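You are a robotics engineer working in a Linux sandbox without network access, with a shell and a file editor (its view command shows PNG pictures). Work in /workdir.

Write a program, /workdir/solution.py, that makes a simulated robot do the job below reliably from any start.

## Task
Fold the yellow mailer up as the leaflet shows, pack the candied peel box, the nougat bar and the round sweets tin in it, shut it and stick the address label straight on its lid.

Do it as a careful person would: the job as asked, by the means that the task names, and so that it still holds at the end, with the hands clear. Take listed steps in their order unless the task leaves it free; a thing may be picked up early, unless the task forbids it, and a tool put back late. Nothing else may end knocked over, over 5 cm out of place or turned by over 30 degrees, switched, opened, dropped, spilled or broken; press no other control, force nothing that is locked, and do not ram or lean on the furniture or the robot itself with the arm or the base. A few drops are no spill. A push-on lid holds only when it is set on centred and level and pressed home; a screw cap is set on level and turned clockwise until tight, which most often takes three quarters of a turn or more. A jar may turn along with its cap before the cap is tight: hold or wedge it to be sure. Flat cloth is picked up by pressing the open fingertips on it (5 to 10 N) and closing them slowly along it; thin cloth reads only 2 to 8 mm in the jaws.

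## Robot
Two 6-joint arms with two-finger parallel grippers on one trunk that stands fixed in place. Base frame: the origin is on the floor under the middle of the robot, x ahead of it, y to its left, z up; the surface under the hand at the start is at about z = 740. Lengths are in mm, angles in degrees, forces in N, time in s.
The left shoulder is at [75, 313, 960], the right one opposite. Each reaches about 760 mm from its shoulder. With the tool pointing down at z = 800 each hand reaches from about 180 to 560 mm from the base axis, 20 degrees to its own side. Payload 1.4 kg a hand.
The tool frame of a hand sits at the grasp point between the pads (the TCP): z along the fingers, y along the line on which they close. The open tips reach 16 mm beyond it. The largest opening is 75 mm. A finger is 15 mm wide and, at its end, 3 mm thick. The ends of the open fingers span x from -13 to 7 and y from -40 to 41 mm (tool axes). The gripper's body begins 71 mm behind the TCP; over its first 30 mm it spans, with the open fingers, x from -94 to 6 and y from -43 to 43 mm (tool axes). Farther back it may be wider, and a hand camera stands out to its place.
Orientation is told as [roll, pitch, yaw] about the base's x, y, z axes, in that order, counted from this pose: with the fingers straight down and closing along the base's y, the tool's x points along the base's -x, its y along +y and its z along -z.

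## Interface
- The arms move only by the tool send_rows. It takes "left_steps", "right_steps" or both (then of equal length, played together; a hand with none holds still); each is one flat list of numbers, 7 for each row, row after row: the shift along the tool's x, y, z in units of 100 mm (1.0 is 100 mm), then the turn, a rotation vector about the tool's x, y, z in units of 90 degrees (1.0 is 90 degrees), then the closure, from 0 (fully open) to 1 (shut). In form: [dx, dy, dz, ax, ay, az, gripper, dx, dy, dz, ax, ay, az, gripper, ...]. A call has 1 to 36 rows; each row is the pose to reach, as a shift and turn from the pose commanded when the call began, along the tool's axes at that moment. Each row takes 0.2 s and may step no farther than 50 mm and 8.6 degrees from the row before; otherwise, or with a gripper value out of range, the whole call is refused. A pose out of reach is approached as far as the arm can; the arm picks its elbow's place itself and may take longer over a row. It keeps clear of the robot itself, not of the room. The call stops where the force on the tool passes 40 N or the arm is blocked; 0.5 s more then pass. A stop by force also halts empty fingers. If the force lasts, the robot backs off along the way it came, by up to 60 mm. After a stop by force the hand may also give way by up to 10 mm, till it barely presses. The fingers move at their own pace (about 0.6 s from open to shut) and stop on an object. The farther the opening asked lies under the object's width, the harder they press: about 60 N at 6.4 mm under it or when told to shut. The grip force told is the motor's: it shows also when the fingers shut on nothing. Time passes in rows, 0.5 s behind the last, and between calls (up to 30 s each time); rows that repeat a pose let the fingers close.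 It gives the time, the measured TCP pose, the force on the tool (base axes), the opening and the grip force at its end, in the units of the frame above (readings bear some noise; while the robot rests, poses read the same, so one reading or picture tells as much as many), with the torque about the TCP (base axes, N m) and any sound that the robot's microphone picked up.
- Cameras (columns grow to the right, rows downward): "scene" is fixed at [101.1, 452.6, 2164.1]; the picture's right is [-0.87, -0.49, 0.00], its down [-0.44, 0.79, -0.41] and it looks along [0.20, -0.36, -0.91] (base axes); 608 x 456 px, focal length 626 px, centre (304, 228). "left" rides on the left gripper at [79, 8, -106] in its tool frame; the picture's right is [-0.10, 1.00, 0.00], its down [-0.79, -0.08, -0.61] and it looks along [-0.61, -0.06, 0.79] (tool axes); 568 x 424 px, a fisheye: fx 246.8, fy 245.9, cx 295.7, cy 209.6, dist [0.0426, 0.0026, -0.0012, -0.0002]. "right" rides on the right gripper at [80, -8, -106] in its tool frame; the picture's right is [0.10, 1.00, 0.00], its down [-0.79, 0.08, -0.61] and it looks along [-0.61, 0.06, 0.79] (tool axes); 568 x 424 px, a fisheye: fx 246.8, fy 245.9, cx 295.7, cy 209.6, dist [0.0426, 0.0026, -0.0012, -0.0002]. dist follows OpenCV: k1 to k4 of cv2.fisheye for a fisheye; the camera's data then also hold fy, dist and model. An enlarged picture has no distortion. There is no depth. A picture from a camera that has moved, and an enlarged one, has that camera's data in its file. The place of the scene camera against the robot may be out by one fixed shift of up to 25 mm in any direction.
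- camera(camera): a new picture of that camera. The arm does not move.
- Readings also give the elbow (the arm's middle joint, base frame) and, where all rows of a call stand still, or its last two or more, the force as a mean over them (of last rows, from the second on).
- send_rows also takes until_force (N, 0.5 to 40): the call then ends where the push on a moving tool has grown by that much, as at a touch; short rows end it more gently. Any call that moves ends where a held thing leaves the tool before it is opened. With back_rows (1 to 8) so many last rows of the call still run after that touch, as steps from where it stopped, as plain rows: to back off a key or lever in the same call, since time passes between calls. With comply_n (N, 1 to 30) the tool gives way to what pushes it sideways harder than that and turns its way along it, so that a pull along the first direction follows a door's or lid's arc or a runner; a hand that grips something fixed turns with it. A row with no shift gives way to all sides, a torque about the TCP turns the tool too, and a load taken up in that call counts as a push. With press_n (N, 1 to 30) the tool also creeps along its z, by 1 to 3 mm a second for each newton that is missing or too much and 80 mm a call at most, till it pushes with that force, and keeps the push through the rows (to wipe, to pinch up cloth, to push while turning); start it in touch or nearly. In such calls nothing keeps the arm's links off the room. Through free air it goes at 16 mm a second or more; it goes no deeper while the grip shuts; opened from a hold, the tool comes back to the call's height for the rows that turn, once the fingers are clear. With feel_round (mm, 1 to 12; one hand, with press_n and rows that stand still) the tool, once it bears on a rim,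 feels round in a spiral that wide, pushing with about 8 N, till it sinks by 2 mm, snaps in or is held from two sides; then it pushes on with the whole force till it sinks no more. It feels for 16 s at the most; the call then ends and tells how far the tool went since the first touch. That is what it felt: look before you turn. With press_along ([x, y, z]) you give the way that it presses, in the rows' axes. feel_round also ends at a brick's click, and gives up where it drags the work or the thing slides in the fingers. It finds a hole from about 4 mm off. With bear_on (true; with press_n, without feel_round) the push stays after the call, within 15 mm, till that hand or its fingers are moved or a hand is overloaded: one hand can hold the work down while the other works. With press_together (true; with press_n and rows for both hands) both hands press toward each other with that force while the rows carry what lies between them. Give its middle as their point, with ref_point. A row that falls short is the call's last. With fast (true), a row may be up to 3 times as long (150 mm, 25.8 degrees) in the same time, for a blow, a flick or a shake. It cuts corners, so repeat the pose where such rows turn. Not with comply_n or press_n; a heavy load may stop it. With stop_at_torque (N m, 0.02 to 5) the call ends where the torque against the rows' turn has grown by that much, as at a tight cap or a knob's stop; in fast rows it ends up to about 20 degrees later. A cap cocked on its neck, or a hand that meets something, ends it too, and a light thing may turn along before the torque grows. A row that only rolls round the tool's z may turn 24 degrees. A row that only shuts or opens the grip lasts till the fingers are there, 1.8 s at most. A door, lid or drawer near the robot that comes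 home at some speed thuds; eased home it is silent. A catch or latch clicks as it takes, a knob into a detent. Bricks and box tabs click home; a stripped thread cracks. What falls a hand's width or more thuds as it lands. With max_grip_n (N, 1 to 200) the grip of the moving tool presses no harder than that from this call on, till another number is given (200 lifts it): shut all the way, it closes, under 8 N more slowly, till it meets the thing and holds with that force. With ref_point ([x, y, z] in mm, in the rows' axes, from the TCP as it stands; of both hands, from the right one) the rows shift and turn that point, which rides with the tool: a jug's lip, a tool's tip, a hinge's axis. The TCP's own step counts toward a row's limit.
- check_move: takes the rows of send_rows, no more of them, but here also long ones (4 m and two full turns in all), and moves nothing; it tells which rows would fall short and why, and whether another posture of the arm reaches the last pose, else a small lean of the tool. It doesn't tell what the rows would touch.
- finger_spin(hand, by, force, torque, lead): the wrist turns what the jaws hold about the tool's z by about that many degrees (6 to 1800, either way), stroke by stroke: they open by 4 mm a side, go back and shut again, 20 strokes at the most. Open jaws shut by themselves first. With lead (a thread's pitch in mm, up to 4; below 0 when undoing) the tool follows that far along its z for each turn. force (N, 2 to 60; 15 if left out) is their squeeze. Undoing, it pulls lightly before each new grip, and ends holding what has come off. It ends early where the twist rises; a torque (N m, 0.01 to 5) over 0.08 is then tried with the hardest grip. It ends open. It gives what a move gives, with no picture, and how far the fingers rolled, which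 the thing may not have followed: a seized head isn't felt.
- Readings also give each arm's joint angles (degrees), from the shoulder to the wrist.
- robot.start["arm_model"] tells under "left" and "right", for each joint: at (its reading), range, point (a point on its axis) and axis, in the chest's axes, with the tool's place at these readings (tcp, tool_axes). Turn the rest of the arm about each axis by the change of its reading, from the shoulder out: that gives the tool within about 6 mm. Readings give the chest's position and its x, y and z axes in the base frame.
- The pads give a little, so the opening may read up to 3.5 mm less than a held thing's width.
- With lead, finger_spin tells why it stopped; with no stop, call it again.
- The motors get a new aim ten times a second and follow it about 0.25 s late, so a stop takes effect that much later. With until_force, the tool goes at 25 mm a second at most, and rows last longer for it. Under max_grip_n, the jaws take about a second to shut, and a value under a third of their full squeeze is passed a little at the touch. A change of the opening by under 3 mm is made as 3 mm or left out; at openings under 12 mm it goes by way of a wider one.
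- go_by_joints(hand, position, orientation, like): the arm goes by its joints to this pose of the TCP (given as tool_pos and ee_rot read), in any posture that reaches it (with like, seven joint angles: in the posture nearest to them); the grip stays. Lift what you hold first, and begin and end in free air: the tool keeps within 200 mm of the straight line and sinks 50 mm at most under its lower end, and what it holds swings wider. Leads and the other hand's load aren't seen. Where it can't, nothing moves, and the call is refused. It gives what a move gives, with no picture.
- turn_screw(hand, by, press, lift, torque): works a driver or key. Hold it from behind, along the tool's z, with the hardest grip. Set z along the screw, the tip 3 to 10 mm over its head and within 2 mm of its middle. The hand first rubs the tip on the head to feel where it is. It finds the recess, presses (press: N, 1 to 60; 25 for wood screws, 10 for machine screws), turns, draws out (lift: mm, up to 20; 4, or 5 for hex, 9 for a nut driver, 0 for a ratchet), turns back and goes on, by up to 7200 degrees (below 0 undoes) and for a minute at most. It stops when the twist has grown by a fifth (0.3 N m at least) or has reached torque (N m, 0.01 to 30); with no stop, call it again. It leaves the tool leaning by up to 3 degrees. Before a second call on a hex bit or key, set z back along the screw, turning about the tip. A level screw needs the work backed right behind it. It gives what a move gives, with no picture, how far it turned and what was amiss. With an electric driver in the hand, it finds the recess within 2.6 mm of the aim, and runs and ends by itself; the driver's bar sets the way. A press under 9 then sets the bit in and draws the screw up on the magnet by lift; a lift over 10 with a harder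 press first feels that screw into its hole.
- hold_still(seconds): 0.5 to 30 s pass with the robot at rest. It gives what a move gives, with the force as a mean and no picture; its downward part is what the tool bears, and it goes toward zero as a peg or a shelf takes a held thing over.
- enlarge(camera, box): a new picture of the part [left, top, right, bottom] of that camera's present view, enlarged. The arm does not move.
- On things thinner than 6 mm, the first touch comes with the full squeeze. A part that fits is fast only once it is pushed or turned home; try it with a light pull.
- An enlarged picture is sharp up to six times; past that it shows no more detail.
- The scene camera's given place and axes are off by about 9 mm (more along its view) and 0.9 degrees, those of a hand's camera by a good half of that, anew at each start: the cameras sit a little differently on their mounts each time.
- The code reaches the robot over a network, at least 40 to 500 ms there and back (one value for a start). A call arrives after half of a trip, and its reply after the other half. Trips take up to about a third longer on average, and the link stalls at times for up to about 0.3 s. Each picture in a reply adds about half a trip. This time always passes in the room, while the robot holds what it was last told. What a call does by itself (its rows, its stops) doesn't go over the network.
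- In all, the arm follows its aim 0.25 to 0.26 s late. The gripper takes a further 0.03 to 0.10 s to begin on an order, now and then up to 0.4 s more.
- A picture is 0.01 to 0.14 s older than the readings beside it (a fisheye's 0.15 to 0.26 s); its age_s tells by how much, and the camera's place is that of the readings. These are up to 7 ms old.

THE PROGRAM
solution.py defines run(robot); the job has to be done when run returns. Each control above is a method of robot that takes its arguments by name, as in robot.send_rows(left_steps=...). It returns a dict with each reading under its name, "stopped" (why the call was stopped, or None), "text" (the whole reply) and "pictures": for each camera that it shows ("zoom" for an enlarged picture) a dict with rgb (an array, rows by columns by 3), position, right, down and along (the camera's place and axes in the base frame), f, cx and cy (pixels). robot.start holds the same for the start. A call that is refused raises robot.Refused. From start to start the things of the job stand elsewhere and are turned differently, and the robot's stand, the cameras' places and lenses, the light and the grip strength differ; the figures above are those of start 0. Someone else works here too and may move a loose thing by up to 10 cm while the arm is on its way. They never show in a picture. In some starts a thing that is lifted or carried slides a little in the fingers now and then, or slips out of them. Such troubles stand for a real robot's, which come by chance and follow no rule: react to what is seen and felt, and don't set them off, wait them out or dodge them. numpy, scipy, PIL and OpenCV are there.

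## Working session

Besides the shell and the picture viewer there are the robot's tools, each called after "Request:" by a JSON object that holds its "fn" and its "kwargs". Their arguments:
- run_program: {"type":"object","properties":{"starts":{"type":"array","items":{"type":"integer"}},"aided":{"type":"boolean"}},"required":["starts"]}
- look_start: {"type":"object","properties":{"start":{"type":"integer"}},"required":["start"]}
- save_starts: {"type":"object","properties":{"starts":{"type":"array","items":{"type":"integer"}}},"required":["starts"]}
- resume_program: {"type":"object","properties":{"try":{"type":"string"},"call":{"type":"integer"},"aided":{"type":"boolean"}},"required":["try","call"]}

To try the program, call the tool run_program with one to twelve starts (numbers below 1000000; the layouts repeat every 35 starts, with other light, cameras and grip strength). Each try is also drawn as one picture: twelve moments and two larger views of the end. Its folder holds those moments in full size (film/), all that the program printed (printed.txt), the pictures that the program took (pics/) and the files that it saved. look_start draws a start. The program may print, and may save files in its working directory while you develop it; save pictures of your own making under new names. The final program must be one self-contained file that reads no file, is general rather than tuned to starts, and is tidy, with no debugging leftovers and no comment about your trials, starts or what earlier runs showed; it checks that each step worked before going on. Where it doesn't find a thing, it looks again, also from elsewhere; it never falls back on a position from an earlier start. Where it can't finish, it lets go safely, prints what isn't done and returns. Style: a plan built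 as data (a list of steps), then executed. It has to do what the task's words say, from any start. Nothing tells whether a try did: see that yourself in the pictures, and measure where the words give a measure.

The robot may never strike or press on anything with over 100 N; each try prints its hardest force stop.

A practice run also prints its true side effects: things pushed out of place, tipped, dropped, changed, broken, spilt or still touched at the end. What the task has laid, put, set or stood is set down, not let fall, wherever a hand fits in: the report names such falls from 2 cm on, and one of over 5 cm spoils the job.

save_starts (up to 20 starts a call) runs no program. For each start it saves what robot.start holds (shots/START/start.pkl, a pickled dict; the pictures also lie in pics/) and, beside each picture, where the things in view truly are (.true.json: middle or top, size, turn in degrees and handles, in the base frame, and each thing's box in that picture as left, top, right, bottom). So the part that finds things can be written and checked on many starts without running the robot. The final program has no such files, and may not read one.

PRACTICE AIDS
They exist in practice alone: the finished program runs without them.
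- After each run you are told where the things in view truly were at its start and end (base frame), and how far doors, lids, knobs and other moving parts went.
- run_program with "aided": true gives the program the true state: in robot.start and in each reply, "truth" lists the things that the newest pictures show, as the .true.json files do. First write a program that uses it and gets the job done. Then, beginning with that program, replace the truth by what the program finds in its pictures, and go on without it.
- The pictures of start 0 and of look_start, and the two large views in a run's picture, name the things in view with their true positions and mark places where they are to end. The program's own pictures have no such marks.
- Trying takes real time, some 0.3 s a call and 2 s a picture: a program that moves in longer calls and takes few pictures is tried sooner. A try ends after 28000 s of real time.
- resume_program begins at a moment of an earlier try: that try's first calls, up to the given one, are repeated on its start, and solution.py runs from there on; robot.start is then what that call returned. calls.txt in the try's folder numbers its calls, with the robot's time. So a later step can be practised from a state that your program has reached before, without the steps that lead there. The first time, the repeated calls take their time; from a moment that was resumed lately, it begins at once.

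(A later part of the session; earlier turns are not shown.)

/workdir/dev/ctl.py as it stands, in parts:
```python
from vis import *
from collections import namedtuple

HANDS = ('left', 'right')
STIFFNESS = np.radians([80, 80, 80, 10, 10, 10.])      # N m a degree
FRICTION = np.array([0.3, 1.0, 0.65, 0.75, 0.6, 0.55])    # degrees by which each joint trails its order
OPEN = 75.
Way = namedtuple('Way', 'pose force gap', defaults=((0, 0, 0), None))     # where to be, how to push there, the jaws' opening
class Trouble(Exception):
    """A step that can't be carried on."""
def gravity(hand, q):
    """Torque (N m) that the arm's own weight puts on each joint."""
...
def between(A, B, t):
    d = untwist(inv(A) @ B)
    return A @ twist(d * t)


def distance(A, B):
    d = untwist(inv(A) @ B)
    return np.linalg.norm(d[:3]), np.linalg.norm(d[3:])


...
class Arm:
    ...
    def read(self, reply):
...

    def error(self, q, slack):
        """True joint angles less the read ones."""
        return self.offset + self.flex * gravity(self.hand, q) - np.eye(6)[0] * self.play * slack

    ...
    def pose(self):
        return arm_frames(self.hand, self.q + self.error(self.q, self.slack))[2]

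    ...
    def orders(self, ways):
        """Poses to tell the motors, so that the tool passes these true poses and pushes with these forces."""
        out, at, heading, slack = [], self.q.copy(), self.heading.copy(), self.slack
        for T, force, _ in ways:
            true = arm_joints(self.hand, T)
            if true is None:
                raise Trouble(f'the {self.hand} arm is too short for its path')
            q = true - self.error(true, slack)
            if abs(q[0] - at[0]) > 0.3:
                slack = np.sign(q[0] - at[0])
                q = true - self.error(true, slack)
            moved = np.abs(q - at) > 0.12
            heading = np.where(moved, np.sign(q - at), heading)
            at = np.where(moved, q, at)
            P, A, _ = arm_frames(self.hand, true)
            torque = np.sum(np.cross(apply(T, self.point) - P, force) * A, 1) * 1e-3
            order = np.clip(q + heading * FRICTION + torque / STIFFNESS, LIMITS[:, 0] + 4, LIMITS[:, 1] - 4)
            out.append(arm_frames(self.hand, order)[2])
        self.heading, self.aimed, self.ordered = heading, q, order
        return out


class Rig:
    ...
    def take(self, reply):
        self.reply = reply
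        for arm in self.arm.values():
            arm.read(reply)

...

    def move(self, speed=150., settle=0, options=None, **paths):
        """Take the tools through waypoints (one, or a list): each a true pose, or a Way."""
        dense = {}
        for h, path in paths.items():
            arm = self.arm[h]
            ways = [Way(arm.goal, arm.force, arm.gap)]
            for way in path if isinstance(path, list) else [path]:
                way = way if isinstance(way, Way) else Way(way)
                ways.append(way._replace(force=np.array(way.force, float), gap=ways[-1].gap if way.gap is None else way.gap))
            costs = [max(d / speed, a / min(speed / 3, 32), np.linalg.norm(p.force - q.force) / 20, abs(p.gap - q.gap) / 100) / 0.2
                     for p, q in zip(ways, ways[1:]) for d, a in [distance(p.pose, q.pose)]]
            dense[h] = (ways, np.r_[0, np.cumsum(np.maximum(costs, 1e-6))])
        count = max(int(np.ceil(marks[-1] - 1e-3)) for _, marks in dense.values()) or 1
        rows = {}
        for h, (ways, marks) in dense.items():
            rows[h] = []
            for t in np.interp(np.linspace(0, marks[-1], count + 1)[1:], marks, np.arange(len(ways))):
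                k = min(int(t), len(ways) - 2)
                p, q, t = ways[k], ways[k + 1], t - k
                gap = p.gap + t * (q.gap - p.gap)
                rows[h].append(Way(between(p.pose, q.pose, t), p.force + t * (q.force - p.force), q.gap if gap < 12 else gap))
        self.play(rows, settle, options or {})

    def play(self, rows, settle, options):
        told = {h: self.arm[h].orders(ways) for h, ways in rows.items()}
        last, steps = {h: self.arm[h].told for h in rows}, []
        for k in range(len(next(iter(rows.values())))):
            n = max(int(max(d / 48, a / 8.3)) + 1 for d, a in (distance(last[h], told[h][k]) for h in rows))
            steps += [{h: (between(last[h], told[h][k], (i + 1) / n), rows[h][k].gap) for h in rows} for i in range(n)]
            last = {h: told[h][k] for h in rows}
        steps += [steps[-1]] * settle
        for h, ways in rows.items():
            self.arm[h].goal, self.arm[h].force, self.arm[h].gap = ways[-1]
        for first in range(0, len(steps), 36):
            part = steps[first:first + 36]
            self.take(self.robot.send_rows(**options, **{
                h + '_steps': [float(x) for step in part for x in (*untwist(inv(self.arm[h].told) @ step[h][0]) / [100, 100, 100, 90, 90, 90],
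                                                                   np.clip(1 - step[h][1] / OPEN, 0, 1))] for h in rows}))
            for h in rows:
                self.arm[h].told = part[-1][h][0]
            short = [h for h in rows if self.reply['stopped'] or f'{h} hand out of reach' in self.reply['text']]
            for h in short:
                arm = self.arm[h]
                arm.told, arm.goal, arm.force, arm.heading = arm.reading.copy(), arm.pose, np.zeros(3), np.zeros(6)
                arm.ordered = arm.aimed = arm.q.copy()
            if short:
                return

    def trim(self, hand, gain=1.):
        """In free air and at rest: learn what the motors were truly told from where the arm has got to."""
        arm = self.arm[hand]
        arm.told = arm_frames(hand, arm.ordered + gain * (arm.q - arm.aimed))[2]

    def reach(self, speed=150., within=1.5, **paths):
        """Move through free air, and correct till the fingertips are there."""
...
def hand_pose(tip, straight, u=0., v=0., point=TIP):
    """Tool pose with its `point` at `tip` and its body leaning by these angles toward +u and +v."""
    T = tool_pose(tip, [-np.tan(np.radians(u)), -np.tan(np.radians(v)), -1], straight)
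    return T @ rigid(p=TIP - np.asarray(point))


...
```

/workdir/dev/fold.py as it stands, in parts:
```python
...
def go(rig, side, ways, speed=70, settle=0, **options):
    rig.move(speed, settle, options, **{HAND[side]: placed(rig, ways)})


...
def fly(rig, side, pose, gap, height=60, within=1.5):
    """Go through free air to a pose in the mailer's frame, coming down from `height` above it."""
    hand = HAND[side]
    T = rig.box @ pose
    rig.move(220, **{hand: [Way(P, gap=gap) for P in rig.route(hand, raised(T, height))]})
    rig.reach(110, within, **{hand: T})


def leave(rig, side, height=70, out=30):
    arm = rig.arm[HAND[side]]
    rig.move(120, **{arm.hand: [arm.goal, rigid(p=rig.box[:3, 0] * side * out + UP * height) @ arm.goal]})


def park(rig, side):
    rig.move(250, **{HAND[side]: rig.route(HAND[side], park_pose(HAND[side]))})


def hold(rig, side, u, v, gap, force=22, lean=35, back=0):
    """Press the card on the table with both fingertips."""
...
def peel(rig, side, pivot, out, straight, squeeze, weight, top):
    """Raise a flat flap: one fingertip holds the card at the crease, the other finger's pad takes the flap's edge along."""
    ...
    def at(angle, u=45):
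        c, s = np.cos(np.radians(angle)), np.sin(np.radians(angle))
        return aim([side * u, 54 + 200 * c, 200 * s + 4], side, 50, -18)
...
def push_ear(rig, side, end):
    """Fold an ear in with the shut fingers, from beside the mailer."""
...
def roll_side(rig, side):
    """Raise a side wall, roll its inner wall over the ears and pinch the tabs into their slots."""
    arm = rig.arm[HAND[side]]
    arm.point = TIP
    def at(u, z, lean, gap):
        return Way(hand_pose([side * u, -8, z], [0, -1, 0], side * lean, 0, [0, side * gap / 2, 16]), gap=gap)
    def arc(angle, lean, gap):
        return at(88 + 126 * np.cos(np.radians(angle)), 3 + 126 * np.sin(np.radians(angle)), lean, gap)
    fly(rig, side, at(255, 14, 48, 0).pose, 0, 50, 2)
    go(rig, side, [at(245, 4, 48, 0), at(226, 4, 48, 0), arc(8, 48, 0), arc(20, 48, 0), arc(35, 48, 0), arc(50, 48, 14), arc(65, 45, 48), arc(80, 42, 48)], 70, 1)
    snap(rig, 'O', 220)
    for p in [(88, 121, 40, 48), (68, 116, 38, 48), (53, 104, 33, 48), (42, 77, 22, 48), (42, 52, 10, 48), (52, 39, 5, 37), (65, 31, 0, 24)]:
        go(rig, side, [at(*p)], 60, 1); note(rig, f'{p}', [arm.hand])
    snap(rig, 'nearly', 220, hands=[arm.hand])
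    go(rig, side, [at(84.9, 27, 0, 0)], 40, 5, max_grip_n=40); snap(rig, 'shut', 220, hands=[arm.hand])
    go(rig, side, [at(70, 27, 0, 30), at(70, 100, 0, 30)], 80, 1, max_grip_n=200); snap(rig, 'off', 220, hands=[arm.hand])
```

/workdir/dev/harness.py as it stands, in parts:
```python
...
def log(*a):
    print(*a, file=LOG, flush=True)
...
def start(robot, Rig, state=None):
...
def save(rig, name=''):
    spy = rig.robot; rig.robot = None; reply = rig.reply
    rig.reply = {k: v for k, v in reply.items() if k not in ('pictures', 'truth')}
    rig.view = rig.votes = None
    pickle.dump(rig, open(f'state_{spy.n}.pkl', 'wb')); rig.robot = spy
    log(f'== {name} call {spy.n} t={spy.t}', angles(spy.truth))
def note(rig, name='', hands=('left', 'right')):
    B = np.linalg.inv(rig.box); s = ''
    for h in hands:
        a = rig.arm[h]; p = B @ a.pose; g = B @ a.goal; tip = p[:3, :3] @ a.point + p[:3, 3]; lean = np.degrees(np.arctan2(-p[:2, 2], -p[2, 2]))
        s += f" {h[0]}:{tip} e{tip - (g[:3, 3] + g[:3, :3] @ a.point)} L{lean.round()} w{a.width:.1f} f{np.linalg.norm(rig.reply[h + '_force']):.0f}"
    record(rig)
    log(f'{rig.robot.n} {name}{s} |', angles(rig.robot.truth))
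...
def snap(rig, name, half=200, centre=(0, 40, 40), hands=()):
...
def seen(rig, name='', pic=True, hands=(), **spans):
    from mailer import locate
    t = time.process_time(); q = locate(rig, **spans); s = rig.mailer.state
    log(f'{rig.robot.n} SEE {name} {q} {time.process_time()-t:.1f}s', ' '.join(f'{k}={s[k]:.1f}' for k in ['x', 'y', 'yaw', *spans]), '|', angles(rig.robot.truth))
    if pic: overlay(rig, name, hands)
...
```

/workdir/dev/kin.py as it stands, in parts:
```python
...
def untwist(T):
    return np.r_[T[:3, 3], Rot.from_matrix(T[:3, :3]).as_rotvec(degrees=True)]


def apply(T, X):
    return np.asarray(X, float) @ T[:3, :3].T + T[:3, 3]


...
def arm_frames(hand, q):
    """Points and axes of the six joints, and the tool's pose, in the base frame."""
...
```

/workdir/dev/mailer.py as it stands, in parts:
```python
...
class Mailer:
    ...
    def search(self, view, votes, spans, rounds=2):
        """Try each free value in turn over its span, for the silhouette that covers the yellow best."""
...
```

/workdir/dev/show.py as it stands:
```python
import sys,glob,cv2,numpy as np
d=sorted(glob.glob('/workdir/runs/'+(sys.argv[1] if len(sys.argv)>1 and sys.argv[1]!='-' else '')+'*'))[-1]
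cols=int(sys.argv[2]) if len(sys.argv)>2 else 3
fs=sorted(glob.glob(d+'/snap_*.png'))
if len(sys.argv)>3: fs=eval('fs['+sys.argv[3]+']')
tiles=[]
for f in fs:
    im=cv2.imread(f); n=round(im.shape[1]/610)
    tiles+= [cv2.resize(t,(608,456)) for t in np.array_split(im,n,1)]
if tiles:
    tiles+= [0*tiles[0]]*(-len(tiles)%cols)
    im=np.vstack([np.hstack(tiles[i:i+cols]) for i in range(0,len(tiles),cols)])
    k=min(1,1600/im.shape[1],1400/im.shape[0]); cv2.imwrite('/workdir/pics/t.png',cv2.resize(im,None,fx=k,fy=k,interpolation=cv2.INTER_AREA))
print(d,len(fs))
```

```bash
cd /workdir; python3 - <<'E'
s=open('dev/ctl.py').read()
old=s[s.index("    def play(self"):s.index("    def trim(self")]
new='''    def play(self, rows, settle, options):
        """Send the rows; where a stop on force cuts them short, tell which are left."""
        told = {h: self.arm[h].orders(ways) for h, ways in rows.items()}
        last, steps = {h: self.arm[h].told for h in rows}, []
        for k in range(len(next(iter(rows.values())))):
            n = max(int(max(d / 48, a / 8.3)) + 1 for d, a in (distance(last[h], told[h][k]) for h in rows))
            steps += [{h: (between(last[h], told[h][k], (i + 1) / n), rows[h][k].gap, k) for h in rows} for i in range(n)]
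            last = {h: told[h][k] for h in rows}
        steps += [steps[-1]] * settle
        for h, ways in rows.items():
            self.arm[h].goal, self.arm[h].force, self.arm[h].gap = ways[-1]
        for first in range(0, len(steps), 36):
            part = steps[first:first + 36]
            self.take(self.robot.send_rows(**options, **{
                h + '_steps': [float(x) for step in part for x in (*untwist(inv(self.arm[h].told) @ step[h][0]) / [100, 100, 100, 90, 90, 90],
                                                                   np.clip(1 - step[h][1] / OPEN, 0, 1))] for h in rows}))
            for h in rows:
                self.arm[h].told = part[-1][h][0]
            short = [h for h in rows if self.reply['stopped'] or f'{h} hand out of reach' in self.reply['text']]
            for h in short:
                self.arm[h].restart()
            if short:
                row = re.search(r'row (\\d+).*passed its limit', self.reply['stopped'] or '')
                return row and {h: rows[h][part[max(int(row[1]) - 2, 0)][h][2]:] for h in rows}

'''
s=s.replace(old,new).replace("from collections import namedtuple","import re\nfrom collections import namedtuple")
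s=s.replace("    def move(self, speed=150., settle=0, options=None, **paths):","    def move(self, speed=150., settle=0, options=None, again=True, **paths):")
s=s.replace("        self.play(rows, settle, options or {})\n","""        rest = self.play(rows, settle, options or {})
        if rest and again:
            self.move(min(speed, 100) / 2, settle, options, False, **rest)
        elif rest:
            raise Trouble('a hand met something in its way')
""")
s=s.replace('''    def error(self, q, slack):''','''    def restart(self):
        """After a call that was cut short, the motors aim at where the arm stands."""
        self.told, self.goal, self.force, self.heading = self.reading.copy(), self.pose, np.zeros(3), np.zeros(6)
        self.ordered = self.aimed = self.q.copy()

    def error(self, q, slack):''')
open('dev/ctl.py','w').write(s)
E
cat > solution.py <<'E'
import sys; sys.path.insert(0,'/workdir/dev')
from fold import *
from harness import *
def run(robot):
    rig=start(robot,Rig,('025',121))
    try:
        rig.mailer.state.update(F=50,B=10,base=5)
        go(rig,1,[hand_pose([60,-150,50],[1,0,0],0,-22),hand_pose([80,-150,120],[1,0,0],0,-10)]); park(rig,1)
        leave(rig,-1); park(rig,-1); seen(rig,'start',F=20,B=8,base=6,pic=False)
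        peel(rig,1,(163.5,0),(1,0),(0,-1,0),8,16,35); seen(rig,'I',rI=20,F=10,B=8,base=6)
        hold(rig,-1,-45,0,70); save(rig); push_ear(rig,1,-1); snap(rig,'ears',220); save(rig)
        roll_side(rig,1); save(rig)
    except Exception:
        log(traceback.format_exc())
E
```

```text
(no output)
```

Request:
{"fn": "resume_program", "kwargs": {"try": "025_start14", "call": 121, "aided": true}}

```text
start 14: the program ran to its end; ended at 359 s after 52 calls; force stops 2, the hardest at 45 N; side effects: parcel is still touched; picture: runs/028_start14/film.png
truly, at the start (base frame, mm): yellow mailer middle [435.0, -54.0, 741.0], turned -87.0 degrees; candied peel box middle [536.0, 330.0, 757.0], turned -19.0 degrees; yellow mailer inside top [439.0, -54.0, 743.0], turned -87.0 degrees; nougat bar middle [556.0, 408.0, 757.0], turned -12.0 degrees; round sweets tin middle [516.0, 253.0, 757.0], turned -15.0 degrees; address label middle [438.0, -421.0, 815.0], turned -90.0 degrees; yellow mailer right front ear middle [352.0, -168.0, 741.0], turned to -0.0 degrees (shut 90.0, open 0.0); yellow mailer front wall middle [345.0, -59.0, 741.0], turned to 0.0 degrees (shut 90.0, open 0.0); yellow mailer right outer wall middle [442.0, -179.0, 741.0], turned to -0.0 degrees (shut 90.0, open 0.0); yellow mailer right wall top middle [444.0, -219.0, 741.0], turned to 0.0 degrees (shut 90.0, open 0.0); yellow mailer left front ear middle [340.0, 50.0, 741.0], turned to -0.0 degrees (shut 90.0, open 0.0); yellow mailer right inner wall middle [446.0, -258.0, 741.0], turned to 0.0 degrees (shut 90.0, open 0.0); yellow mailer right back ear middle [530.0, -158.0, 741.0], turned to 0.0 degrees (shut 90.0, open 0.0); yellow mailer back wall middle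 [525.0, -49.0, 741.0], turned to -0.0 degrees (shut 90.0, open 0.0); yellow mailer left outer wall middle [428.0, 70.0, 741.0], turned to -0.0 degrees (shut 90.0, open 0.0); yellow mailer left wall top middle [426.0, 110.0, 741.0], turned to 0.0 degrees (shut 90.0, open 0.0)
truly, at the end (base frame, mm): yellow mailer middle [444.0, -58.0, 742.0], turned -81.0 degrees; candied peel box middle [536.0, 330.0, 757.0], turned -19.0 degrees; yellow mailer inside top [448.0, -58.0, 743.0], turned -81.0 degrees; nougat bar middle [556.0, 408.0, 757.0], turned -12.0 degrees; round sweets tin middle [516.0, 253.0, 757.0], turned -15.0 degrees; address label middle [438.0, -421.0, 815.0], turned -90.0 degrees; yellow mailer left outer wall middle [425.0, 65.0, 742.0], turned to 0.0 degrees (shut 90.0, open 0.0); yellow mailer right front ear middle [403.0, -153.0, 784.0], turned to 83.9 degrees (shut 90.0, open 0.0); yellow mailer front wall middle [370.0, -70.0, 771.0], turned to 53.4 degrees (shut 90.0, open 0.0); yellow mailer left front ear middle [354.0, 38.0, 769.0], turned to -1.1 degrees (shut 90.0, open 0.0); yellow mailer back wall middle [533.0, -45.0, 748.0], turned to 10.3 degrees (shut 90.0, open 0.0); yellow mailer left back ear middle [515.0, 63.0, 748.0], turned to -0.0 degrees (shut 90.0, open 0.0); yellow mailer right outer wall middle [463.0, -182.0, 742.0], turned to 0.0 degrees (shut 90.0, open 0.0); yellow mailer left wall top middle [419.0, 105.0, 742.0], turned to -0.0 degrees (shut 90.0, open 0.0); yellow mailer right wall top middle [469.0, -221.0, 742.0], turned to -0.1 degrees (shut 90.0, open 0.0); yellow mailer right back ear middle [548.0, -153.0, 748.0], turned to 0.0 degrees (shut 90.0, open 0.0)
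truly, parts that move: yellow mailer right front ear turns from 90 (shut) to 0 (open) degrees: -0 at the start, -0 to 156.1 on the way, 83.9 at the end; yellow mailer front wall turns from 90 (shut) to 0 (open) degrees: 0 at the start, 0 to 64.7 on the way, 53.4 at the end; yellow mailer right outer wall turns from 90 (shut) to 0 (open) degrees: -0 at the start, -0 to -0 on the way, 0 at the end; yellow mailer right wall top turns from 90 (shut) to 0 (open) degrees: 0 at the start, -0.1 to 0.1 on the way, -0.1 at the end; yellow mailer left front ear turns from 90 (shut) to 0 (open) degrees: -0 at the start, -1.1 to -0 on the way, -1.1 at the end; yellow mailer right inner wall turns from 90 (shut) to 0 (open) degrees: 0 at the start, 0 to 0.1 on the way, 0 at the end; yellow mailer right back ear turns from 90 (shut) to 0 (open) degrees: 0 at the start, 0 to 0 on the way, 0 at the end; yellow mailer back wall turns from 90 (shut) to 0 (open) degrees: -0 at the start, -0 to 10.3 on the way, 10.3 at the end
```

```bash
cd /workdir; cat $(ls -d runs/* | tail -1)/log.txt; python3 dev/show.py - 2
```

```text
126 SEE start (209, 274) 0.2s x=436.5 y=-61.8 yaw=-81.9 F=57.3 B=9.9 base=3.4 | box=[444.0, -59.0, 745.0],-81.0,t4 rfe=0.7
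133 shut r:[169.3  -1.9   0.5] e[ 5.8 -1.9 -2.2] L[0. 0.] w48.4 f18 | B=10 F=54 box=[444.0, -57.0, 742.0],-81.0,t0 lid=-1.1 rfe=0.7
133 top r:[169.3  -1.9   0.5] e[ 5.8 -1.9 -2.2] L[0. 0.] w48.4 f18 | B=10 F=54 box=[444.0, -57.0, 742.0],-81.0,t0 lid=-1.1 rfe=0.7
136 SEE I (198, 264) 0.2s x=437.1 y=-61.0 yaw=-81.9 rI=2.5 F=58.6 B=9.4 base=2.8 | B=10 F=54 box=[444.0, -58.0, 746.0],-81.0,t4 lid=-1.0 rfe=0.7
==  call 139 t=302.5 B=10 F=54 box=[444.0, -58.0, 741.0],-81.0,t0 lfe=-1.1 rfe=0.7
142 ear r:[125.4 -87.8   8.3] e[ 5.4 -3.8 -1.7] L[48.  0.] w0.0 f6 | B=10 F=54 box=[444.0, -58.0, 741.0],-81.0,t0 lfe=-1.1
143 ear r:[125.1 -72.2  15.6] e[ 5.1 -2.2 -1.4] L[47. -0.] w0.0 f4 | B=10 F=65 box=[444.0, -58.0, 741.0],-81.0,t0 lfe=-1.1 rfe=14
144 ear r:[116.8 -53.   26.3] e[ 3.8 -1.  -3.7] L[47. -1.] w0.0 f4 | B=10 F=65 box=[444.0, -58.0, 741.0],-81.0,t0 lfe=-1.1 rfe=40
145 ear r:[105.7 -43.8  32.4] e[ 5.7  0.2 -4.6] L[47. -0.] w0.0 f3 | B=10 F=64 box=[444.0, -58.0, 741.0],-81.0,t0 lfe=-1.1 rfe=58
146 ear r:[ 91.4 -43.7  32.3] e[ 6.4 -0.7 -6.7] L[47.  0.] w0.0 f4 | B=10 F=63 box=[444.0, -58.0, 741.0],-81.0,t0 lfe=-1.1 rfe=82
147 ear top r:[ 61.3 -52.4  28.4] e[ 3.3  7.6 -0.6] L[48. -2.] w0.0 f4 | B=10 F=49 box=[444.0, -58.0, 741.0],-81.0,t0 lfe=-1.1 rfe=156
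148 ear off r:[150.3  -4.3  71. ] e[0.3 5.7 1. ] L[48. -2.] w0.0 f3 | B=10 F=53 box=[444.0, -58.0, 741.0],-81.0,t0 lfe=-1.1 rfe=84
149 ears l:[-52.   -5.7  -4.5] e[-7.  -5.7 -5.5] L[-34.   1.] w69.8 f26 r:[150.3  -4.3  71. ] e[0.3 5.7 1. ] L[48. -2.] w0.0 f3 | B=10 F=53 box=[444.0, -58.0, 741.0],-81.0,t0 lfe=-1.1 rfe=84
==  call 149 t=320.4 B=10 F=53 box=[444.0, -58.0, 741.0],-81.0,t0 lfe=-1.1 rfe=84
   !154 send_rows stopped in row 2 (right hand): the force on the tool passed its limit at 45 N (the readings are from after the stop); the commanded pose is now the measured one []
   !156 send_rows stopped in row 5 (right hand): the force on the tool passed its limit at 40 N (the readings are from after the stop); the commanded pose is now the measured one []
158 O l:[-45.8  -1.3   3.9] e[-0.8 -1.3  2.9] L[-35.   0.] w69.8 f1 r:[129.1  -6.7 108.5] e[ 1.4  1.3 -2.5] L[43.  0.] w46.8 f4 | B=10 F=53 box=[444.0, -58.0, 742.0],-81.0,t0 lfe=-1.1 rfe=84
159 (88, 121, 40, 48) r:[106.3  -8.2 103.5] e[-0.1 -0.2 -2.1] L[42.  0.] w46.8 f4 | B=10 F=53 box=[444.0, -58.0, 742.0],-81.0,t0 lfe=-1.1 rfe=84
160 (68, 116, 38, 48) r:[86.4 -7.5 99.2] e[-0.5  0.5 -2.1] L[39.  0.] w46.8 f4 | B=10 F=53 box=[444.0, -58.0, 742.0],-81.0,t0 lfe=-1.1 rfe=84
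161 (53, 104, 33, 48) r:[72.9 -7.6 88.8] e[-0.3  0.4 -2.1] L[34.  0.] w46.8 f4 | B=10 F=53 box=[444.0, -58.0, 742.0],-81.0,t0 lfe=-1.1 rfe=84
162 (42, 77, 22, 48) r:[64.9 -8.2 67.3] e[ 0.6 -0.2 -0.7] L[24.  0.] w46.8 f2 | B=10 F=53 box=[444.0, -58.0, 742.0],-81.0,t0 lfe=-1.1 rfe=84
163 (42, 52, 10, 48) r:[64.8 -8.9 50.7] e[-0.8 -0.9  2.9] L[11.  0.] w46.8 f5 | B=10 F=53 box=[444.0, -58.0, 742.0],-81.0,t0 lfe=-1.1 rfe=84
164 (52, 39, 5, 37) r:[70.7 -8.7 39.6] e[ 0.3 -0.7  2.3] L[6. 0.] w37.1 f5 | B=10 F=53 box=[444.0, -58.0, 742.0],-81.0,t0 lfe=-1.1 rfe=84
165 (65, 31, 0, 24) r:[77.7 -8.5 33.6] e[ 0.7 -0.5  2.6] L[1. 0.] w24.2 f4 | B=10 F=53 box=[444.0, -58.0, 742.0],-81.0,t0 lfe=-1.1 rfe=84
167 nearly l:[-45.8  -1.3   3.9] e[-0.8 -1.3  2.9] L[-35.   0.] w69.8 f1 r:[77.7 -8.5 33.6] e[ 0.7 -0.5  2.6] L[1. 0.] w24.2 f4 | B=10 F=53 box=[444.0, -58.0, 742.0],-81.0,t0 lfe=-1.1 rfe=84
170 shut l:[-45.8  -1.3   3.9] e[-0.8 -1.3  2.9] L[-35.   0.] w69.8 f0 r:[85.4 -5.  29.5] e[0.5 3.  2.5] L[ 1. -0.] w0.0 f2 | B=10 F=53 box=[444.0, -58.0, 742.0],-81.0,t0 lfe=-1.1 rfe=84
173 off l:[-45.8  -1.3   3.9] e[-0.8 -1.3  2.9] L[-35.   0.] w69.8 f0 r:[86.  -9.2 95.8] e[ 1.  -1.2 -4.2] L[1. 0.] w30.0 f1 | B=10 F=53 box=[444.0, -58.0, 742.0],-81.0,t0 lfe=-1.1 rfe=84
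==  call 173 t=357.9 B=10 F=53 box=[444.0, -58.0, 742.0],-81.0,t0 lfe=-1.1 rfe=84
/workdir/runs/028_start14 6
```

View /workdir/pics/t.png

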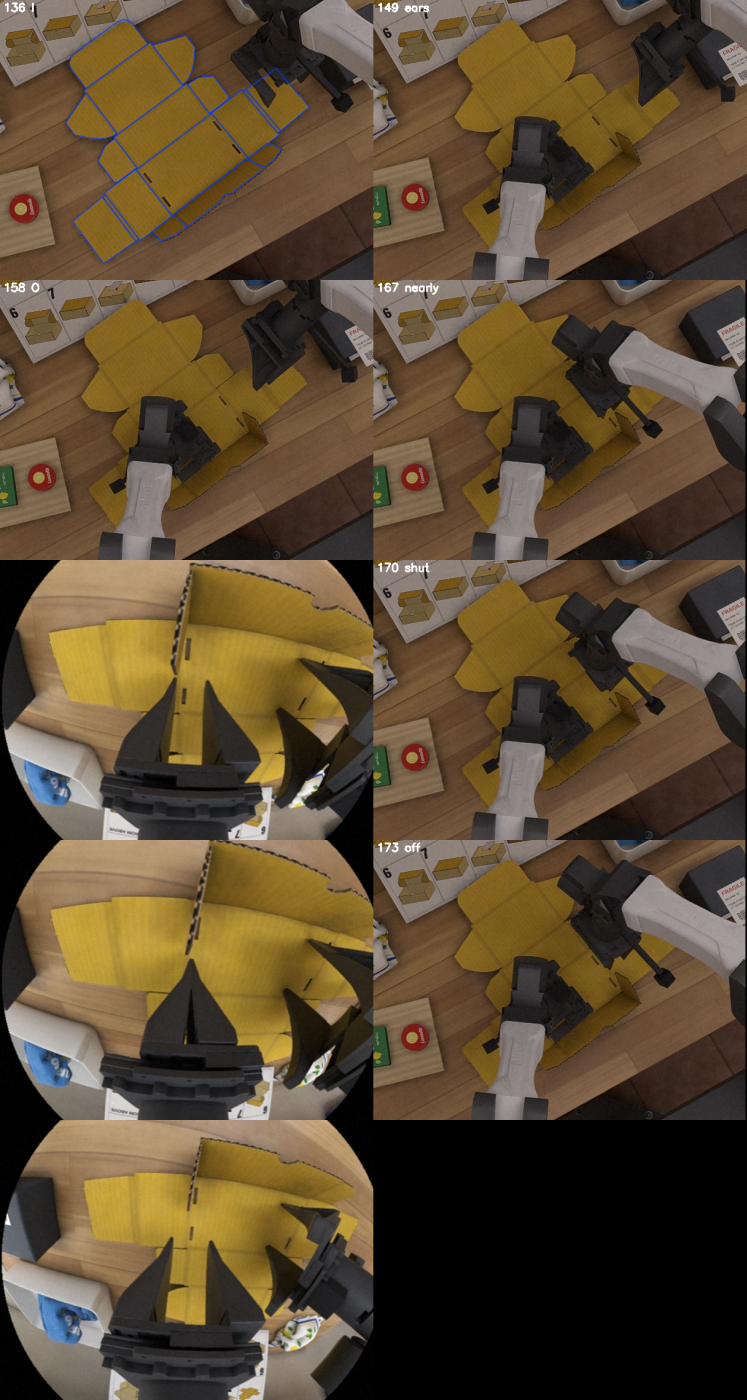

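```bash
cd /workdir; tail -32 runs/028*/calls.txt | head -16
```

```text
142 309.4 s send_rows
143 311.1 s send_rows
144 312.6 s send_rows
145 314.1 s send_rows
146 315.6 s send_rows
147 318.1 s send_rows
148 320.4 s send_rows
149 320.8 s enlarge
150 322.7 s send_rows
151 324.6 s send_rows
152 326.1 s send_rows
153 327.4 s send_rows
154 328.8 s send_rows
155 330.9 s send_rows
156 332.7 s send_rows
157 339.2 s send_rows
```

```bash
cd /workdir
python3 - <<'E'
s=open('dev/ctl.py').read()
s=s.replace('''    def error(self, q, slack):
        """True joint angles less the read ones."""
        return self.offset + self.flex * gravity(self.hand, q) - np.eye(6)[0] * self.play * slack
''','''    def error(self, q, slack):
        """True joint angles less the read ones, in free air."""
        return self.offset + self.flex * gravity(self.hand, q) - np.eye(6)[0] * self.play * slack

    def torque(self, q, force):
        """What each joint has to give (N m) for this push of the tool."""
        P, A, T = arm_frames(self.hand, q)
        return np.sum(np.cross(apply(T, self.point) - P, force) * A, 1) * 1e-3
''')
s=s.replace("        return arm_frames(self.hand, self.q + self.error(self.q, self.slack))[2]",
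"        return arm_frames(self.hand, self.q + self.error(self.q, self.slack) - self.flex * self.torque(self.q, self.force))[2]")
s=s.replace('''            P, A, _ = arm_frames(self.hand, true)
            torque = np.sum(np.cross(apply(T, self.point) - P, force) * A, 1) * 1e-3
            order = np.clip(q + heading * FRICTION + torque / STIFFNESS, LIMITS[:, 0] + 4, LIMITS[:, 1] - 4)
''','''            give = self.torque(true, force) * (1 / STIFFNESS + self.flex)
            order = np.clip(q + heading * FRICTION + give, LIMITS[:, 0] + 4, LIMITS[:, 1] - 4)
''')
s=s.replace('''        self.told, self.goal, self.force, self.heading = self.reading.copy(), self.pose, np.zeros(3), np.zeros(6)
''','''        self.force, self.heading = np.zeros(3), np.zeros(6)
        self.told, self.goal = self.reading.copy(), self.pose
''')
s=s.replace('''            short = [h for h in rows if self.reply['stopped'] or f'{h} hand out of reach' in self.reply['text']]
            for h in short:
                self.arm[h].restart()
            if short:
''','''            short = [h for h in HANDS if self.reply['stopped'] or f'{h} hand out of reach' in self.reply['text']]
            holding = {h: Way(a.goal, a.force) for h, a in self.arm.items() if h in short and h not in rows and a.force.any()}
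            for h in short:
                self.arm[h].restart()
            if holding:
                self.move(30, again=False, **holding)
            if short:
''')
s=s.replace('''            if holding:
                self.move(30, again=False, **holding)
            if short:
                row = re.search(r'row (\\d+).*passed its limit', self.reply['stopped'] or '')
''','''            row = re.search(r'row (\\d+).*passed its limit', self.reply['stopped'] or '')
            if holding:
                self.move(30, again=False, **holding)
            if short:
''')
open('dev/ctl.py','w').write(s)
s=open('dev/fold.py').read()
s=s.replace('''    fly(rig, side, at(255, 14, 48, 0).pose, 0, 50, 2)
    go(rig, side, [at(245, 4, 48, 0), at(226, 4, 48, 0), arc(8, 48, 0), ''','''    fly(rig, side, at(255, 9, 48, 0).pose, 0, 50, 2)
    go(rig, side, [at(228, 8, 48, 0)], 40); note(rig, 'under', [arm.hand])
    go(rig, side, [arc(8, 48, 0), ''')
open('dev/fold.py','w').write(s)
E
cat > solution.py <<'E'
import sys; sys.path.insert(0,'/workdir/dev')
from fold import *
from harness import *
def run(robot):
    rig=start(robot,Rig,('028',149))
    try:
        rig.mailer.state.update(F=53,B=10,base=0,rfe=84); note(rig,'start')
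        peel(rig,1,(168.5,0),(1,0),(0,-1,0),8,16,40); save(rig)
        roll_side(rig,1); save(rig)
    except Exception:
        log(traceback.format_exc())
E
```

```text
(no output)
```

Request:
{"fn": "resume_program", "kwargs": {"try": "028_start14", "call": 149, "aided": true}}

```text
start 14: the program ran to its end; ended at 384 s after 35 calls; force stops 1, the hardest at 55 N; side effects: parcel is still touched; parcel right front ear is still touched; picture: runs/029_start14/film.png
truly, at the start (base frame, mm): yellow mailer middle [435.0, -54.0, 741.0], turned -87.0 degrees; candied peel box middle [536.0, 330.0, 757.0], turned -19.0 degrees; yellow mailer inside top [439.0, -54.0, 743.0], turned -87.0 degrees; nougat bar middle [556.0, 408.0, 757.0], turned -12.0 degrees; round sweets tin middle [516.0, 253.0, 757.0], turned -15.0 degrees; address label middle [438.0, -421.0, 815.0], turned -90.0 degrees; yellow mailer right front ear middle [352.0, -168.0, 741.0], turned to -0.0 degrees (shut 90.0, open 0.0); yellow mailer front wall middle [345.0, -59.0, 741.0], turned to 0.0 degrees (shut 90.0, open 0.0); yellow mailer right outer wall middle [442.0, -179.0, 741.0], turned to -0.0 degrees (shut 90.0, open 0.0); yellow mailer right wall top middle [444.0, -219.0, 741.0], turned to 0.0 degrees (shut 90.0, open 0.0); yellow mailer left front ear middle [340.0, 50.0, 741.0], turned to -0.0 degrees (shut 90.0, open 0.0); yellow mailer right inner wall middle [446.0, -258.0, 741.0], turned to 0.0 degrees (shut 90.0, open 0.0); yellow mailer right back ear middle [530.0, -158.0, 741.0], turned to 0.0 degrees (shut 90.0, open 0.0); yellow mailer back wall middle [525.0, -49.0, 741.0], turned to -0.0 degrees (shut 90.0, open 0.0); yellow mailer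 left outer wall middle [428.0, 70.0, 741.0], turned to -0.0 degrees (shut 90.0, open 0.0); yellow mailer left wall top middle [426.0, 110.0, 741.0], turned to 0.0 degrees (shut 90.0, open 0.0)
truly, at the end (base frame, mm): yellow mailer middle [444.0, -58.0, 741.0], turned -81.0 degrees; candied peel box middle [536.0, 330.0, 757.0], turned -19.0 degrees; yellow mailer inside top [448.0, -57.0, 743.0], turned -81.0 degrees; nougat bar middle [556.0, 408.0, 757.0], turned -12.0 degrees; round sweets tin middle [516.0, 253.0, 757.0], turned -15.0 degrees; address label middle [438.0, -421.0, 815.0], turned -90.0 degrees; yellow mailer right front ear middle [395.0, -138.0, 781.0], turned to 122.3 degrees (shut 90.0, open 0.0); yellow mailer right outer wall middle [463.0, -182.0, 742.0], turned to 0.1 degrees (shut 90.0, open 0.0); yellow mailer left outer wall middle [426.0, 66.0, 742.0], turned to 0.0 degrees (shut 90.0, open 0.0); yellow mailer front wall middle [368.0, -70.0, 769.0], turned to 50.1 degrees (shut 90.0, open 0.0); yellow mailer left front ear middle [352.0, 38.0, 768.0], turned to -1.1 degrees (shut 90.0, open 0.0); yellow mailer right wall top middle [469.0, -221.0, 742.0], turned to -1.2 degrees (shut 90.0, open 0.0); yellow mailer back wall middle [533.0, -44.0, 748.0], turned to 10.3 degrees (shut 90.0, open 0.0); yellow mailer left back ear middle [515.0, 63.0, 748.0], turned to -0.0 degrees (shut 90.0, open 0.0); yellow mailer left wall top middle [420.0, 105.0, 742.0], turned to -0.0 degrees (shut 90.0, open 0.0); yellow mailer right inner wall middle [475.0, -259.0, 749.0], turned to 12.8 degrees (shut 90.0, open 0.0)
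truly, parts that move: yellow mailer right front ear turns from 90 (shut) to 0 (open) degrees: -0 at the start, -0 to 172 on the way, 122.3 at the end; yellow mailer front wall turns from 90 (shut) to 0 (open) degrees: 0 at the start, 0 to 64.7 on the way, 50.1 at the end; yellow mailer right outer wall turns from 90 (shut) to 0 (open) degrees: -0 at the start, -0 to 0.5 on the way, 0.1 at the end; yellow mailer right wall top turns from 90 (shut) to 0 (open) degrees: 0 at the start, -5.9 to 0.2 on the way, -1.2 at the end; yellow mailer left front ear turns from 90 (shut) to 0 (open) degrees: -0 at the start, -1.1 to -0 on the way, -1.1 at the end; yellow mailer right inner wall turns from 90 (shut) to 0 (open) degrees: 0 at the start, 0 to 40.5 on the way, 12.8 at the end; yellow mailer right back ear turns from 90 (shut) to 0 (open) degrees: 0 at the start, 0 to 0 on the way, 0 at the end; yellow mailer back wall turns from 90 (shut) to 0 (open) degrees: -0 at the start, -0 to 10.3 on the way, 10.3 at the end
```

```bash
cd /workdir; cat $(ls -d runs/* | tail -1)/log.txt; python3 dev/show.py - 2
```

```text
149 start l:[-41.7   0.8   6.3] e[3.3 0.8 5.3] L[-36.  -0.] w69.8 f26 r:[150.3  -4.3  71. ] e[0.3 5.7 1. ] L[48. -2.] w0.0 f3 | B=10 F=53 box=[444.0, -58.0, 741.0],-81.0,t0 lfe=-1.1 rfe=84
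156 shut r:[165.6   1.4   5.2] e[-2.9  1.4  2.5] L[ 3. -0.] w66.3 f17 | B=10 F=53 box=[444.0, -58.0, 741.0],-81.0,t0 lfe=-1.1 rI=0.2
157 top r:[167.2   0.4   3.9] e[-1.3  0.4  1.2] L[-39.   1.] w65.9 f19 | B=10 F=53 box=[444.0, -58.0, 741.0],-81.0,t0 lfe=-1.1 rI=40 rT=0.2 rfe=84
==  call 159 t=344.1 B=10 F=53 box=[444.0, -58.0, 741.0],-81.0,t0 lfe=-1.1 rI=13 rO=0.2 rT=-1.6 rfe=84
   !163 send_rows stopped in row 2 (right hand): the force on the tool passed its limit at 55 N (the readings are from after the stop); the commanded pose is now the measured one []
167 under r:[255.   11.5  46.5] e[27.  19.5 38.5] L[48. -9.] w0.0 f29 | B=10 F=53 box=[444.0, -58.0, 741.0],-81.0,t0 lfe=-1.1 rI=13 rT=-1.5 rfe=84
169 O l:[-43.8  -1.    1.1] e[ 1.2 -1.   0.1] L[-35.   1.] w69.8 f27 r:[128.5 -41.5  52.1] e[  0.8 -33.5 -58.9] L[41.  8.] w48.4 f4 | B=10 F=53 box=[444.0, -58.0, 741.0],-81.0,t0 lfe=-1.1 rI=13 rO=0.2 rT=-1.5 rfe=84
170 (88, 121, 40, 48) r:[107.3 -43.2  44.9] e[  0.9 -35.2 -60.7] L[39.  8.] w48.4 f4 | B=10 F=54 box=[444.0, -58.0, 741.0],-81.0,t0 lfe=-1.1 rI=13 rO=0.2 rT=-1.5 rfe=91
171 (68, 116, 38, 48) r:[ 89.9 -43.1  39.8] e[  3.  -35.1 -61.4] L[37.  7.] w48.4 f4 | B=10 F=54 box=[444.0, -58.0, 741.0],-81.0,t0 lfe=-1.1 rI=13 rO=0.2 rT=-1.5 rfe=118
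172 (53, 104, 33, 48) r:[ 75.4 -44.2  31.1] e[  2.2 -36.2 -59.8] L[32.  7.] w48.4 f4 | B=10 F=54 box=[444.0, -58.0, 741.0],-81.0,t0 lfe=-1.1 rI=13 rO=0.2 rT=-1.5 rfe=143
173 (42, 77, 22, 48) r:[ 66.7 -44.8  12.7] e[  2.5 -36.8 -55.3] L[22.  5.] w48.4 f8 | B=10 F=55 box=[444.0, -58.0, 741.0],-81.0,t0 lfe=-1.1 rI=13 rT=-1.2 rfe=165
174 (42, 52, 10, 48) r:[ 65.4 -44.6   6.9] e[ -0.3 -36.6 -41. ] L[9. 4.] w48.4 f8 | B=10 F=50 box=[444.0, -58.0, 741.0],-81.0,t0 lfe=-1.1 rT=-1.2 rfe=172
175 (52, 39, 5, 37) r:[ 69.8 -43.    3.3] e[ -0.6 -35.  -34.1] L[5. 3.] w37.1 f12 | B=10 F=51 box=[444.0, -58.0, 741.0],-81.0,t0 lfe=-1.1 rT=-1.2 rfe=172
176 (65, 31, 0, 24) r:[ 75.1 -42.6   1.5] e[ -1.9 -34.6 -29.5] L[-0.  3.] w24.2 f14 | B=10 F=51 box=[444.0, -58.0, 741.0],-81.0,t0 lfe=-1.1 rI=13 rT=-1.2 rfe=167
178 nearly l:[-43.8  -0.7   1. ] e[ 1.2 -0.7  0. ] L[-35.   0.] w69.8 f26 r:[ 75.1 -42.6   1.5] e[ -1.9 -34.6 -29.5] L[-0.  3.] w24.2 f14 | B=10 F=51 box=[444.0, -58.0, 741.0],-81.0,t0 lfe=-1.1 rI=13 rT=-1.2 rfe=167
181 shut l:[-43.8  -0.7   1. ] e[ 1.2 -0.7  0. ] L[-35.   0.] w69.8 f26 r:[ 75.8 -39.9   0.7] e[ -9.1 -31.9 -26.3] L[0. 3.] w0.0 f19 | B=10 F=52 box=[444.0, -58.0, 741.0],-81.0,t0 lfe=-1.1 rT=-1.2 rfe=142
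184 off l:[-43.8  -1.    1.1] e[ 1.2 -1.   0.1] L[-35.   1.] w69.8 f27 r:[ 88.6 -43.   38.4] e[  3.6 -35.  -61.6] L[-3.  3.] w30.0 f3 | B=10 F=50 box=[444.0, -58.0, 741.0],-81.0,t0 lfe=-1.1 rI=13 rT=-1.2 rfe=122
==  call 184 t=382.8 B=10 F=50 box=[444.0, -58.0, 741.0],-81.0,t0 lfe=-1.1 rI=13 rT=-1.2 rfe=122
/workdir/runs/029_start14 4
```

```bash
cd /workdir
cat dev/stats.py | head -30; python3 - <<'E'
import sys; sys.path.insert(0,'dev')
from fold import *
import pickle,json
np.set_printoptions(suppress=True,precision=0,linewidth=200)
ims=[]
for s in range(20):
    st=pickle.load(open(f'shots/{s}/start.pkl','rb'))
    tr={}
    import glob
    for f in glob.glob(f'shots/{s}/pics/*.true.json'):
        d=json.load(open(f)); d=d if isinstance(d,list) else d.get('things',d)
        for t in d: tr[t['name']]=t
    g=lambda n:(np.array(tr[n]['centre'][:2]),tr[n].get('yaw')) if n in tr else None
    print(s,*[f'{n[:6]}={g(n)}' for n in ('yellow mailer','candied peel box','nougat bar','round sweets tin','address label')])
E
```

```text
import sys,json,glob,pickle; sys.path.insert(0,'/workdir/dev')
from mailer import *
np.set_printoptions(suppress=True,precision=0,linewidth=200)
def truth(s):
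    T={}
    for f in sorted(glob.glob(f'/workdir/shots/{s}/pics/*.true.json')):
        d=json.load(open(f)); d=d if isinstance(d,list) else d.get('things',d)
        for t in d: T.setdefault(t['name'],t)
    return T
0 yellow=(array([423., -44.]), -100.0) candie=(array([534., 341.]), -175.0) nougat=(array([547., 262.]), -168.0) round =(array([522., 420.]), -171.0) addres=(array([ 373., -462.]), -88.0)
1 yellow=(array([364., -58.]), -70.0) candie=(array([401., 362.]), -128.0) nougat=(array([467., 317.]), -121.0) round =(array([335., 407.]), -124.0) addres=(array([ 409., -397.]), -105.0)
2 yellow=(array([ 426., -100.]), -74.0) candie=(array([516., 342.]), -22.0) nougat=(array([540., 419.]), -15.0) round =(array([492., 266.]), -18.0) addres=(array([ 364., -429.]), -81.0)
3 yellow=(array([444., -46.]), -58.0) candie=(array([415., 360.]), 104.0) nougat=(array([339., 335.]), 111.0) round =(array([491., 385.]), 108.0) addres=(array([ 469., -386.]), -90.0)
4 yellow=(array([312., 138.]), -106.0) candie=(array([298., 523.]), -96.0) nougat=(array([378., 520.]), -89.0) round =(array([218., 526.]), -92.0) addres=(array([ 332., -235.]), -85.0)
5 yellow=(array([391.,  70.]), -109.0) candie=(array([471., 428.]), -23.0) nougat=(array([496., 504.]), -16.0) round =(array([446., 352.]), -19.0) addres=(array([ 383., -334.]), -84.0)
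6 yellow=(array([356.,  56.]), -71.0) candie=(array([445., 373.]), 95.0) nougat=(array([366., 359.]), 102.0) round =(array([524., 386.]), 99.0) addres=(array([ 416., -367.]), -83.0)
7 yellow=(array([415., -40.]), -110.0) candie=(array([424., 333.]), -99.0) nougat=(array([504., 326.]), -92.0) round =(array([344., 341.]), -95.0) addres=(array([ 446., -431.]), -78.0)
8 yellow=(array([415.,  -6.]), -105.0) candie=(array([537., 341.]), -136.0) nougat=(array([596., 287.]), -129.0) round =(array([478., 395.]), -132.0) addres=(array([ 448., -449.]), -55.0)
9 yellow=(array([435.,  34.]), -83.0) candie=(array([438., 418.]), -110.0) nougat=(array([515., 396.]), -103.0) round =(array([361., 440.]), -106.0) addres=(array([ 381., -294.]), -79.0)
10 yellow=(array([404., -48.]), -58.0) candie=(array([423., 312.]), -164.0) nougat=(array([449., 236.]), -157.0) round =(array([396., 387.]), -160.0) addres=(array([ 345., -496.]), -62.0)
11 yellow=(array([340.,  60.]), -68.0) candie=(array([425., 488.]), 107.0) nougat=(array([350., 459.]), 114.0) round =(array([500., 516.]), 111.0) addres=(array([ 335., -306.]), -115.0)
12 yellow=(array([369., -47.]), -120.0) candie=(array([438., 334.]), 175.0) nougat=(array([436., 254.]), -178.0) round =(array([440., 414.]), 179.0) addres=(array([ 327., -414.]), -68.0)
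13 yellow=(array([372.,  76.]), -75.0) candie=(array([433., 459.]), -62.0) nougat=(array([501., 502.]), -55.0) round =(array([365., 417.]), -58.0) addres=(array([ 346., -302.]), -90.0)
14 yellow=(array([435., -54.]), -87.0) candie=(array([536., 330.]), -19.0) nougat=(array([556., 408.]), -12.0) round =(array([516., 253.]), -15.0) addres=(array([ 438., -421.]), -90.0)
15 yellow=(array([365.,   0.]), -78.0) candie=(array([430., 344.]), 8.0) nougat=(array([414., 422.]), 15.0) round =(array([446., 266.]), 12.0) addres=(array([ 343., -397.]), -119.0)
16 yellow=(array([357.,  28.]), -124.0) candie=(array([391., 392.]), -80.0) nougat=(array([469., 412.]), -73.0) round =(array([314., 373.]), -76.0) addres=(array([ 276., -376.]), -100.0)
17 yellow=(array([339.,  13.]), -68.0) candie=(array([352., 367.]), -109.0) nougat=(array([430., 346.]), -102.0) round =(array([275., 388.]), -105.0) addres=(array([ 287., -336.]), -120.0)
18 yellow=(array([387.,  -3.]), -113.0) candie=(array([334., 364.]), 102.0) nougat=(array([257., 342.]), 109.0) round =(array([411., 386.]), 106.0) addres=(array([ 371., -424.]), -82.0)
19 yellow=(array([382.,  -4.]), -62.0) candie=(array([371., 425.]), 115.0) nougat=(array([301., 386.]), 122.0) round =(array([441., 464.]), 119.0) addres=(array([ 437., -338.]), -95.0)
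```

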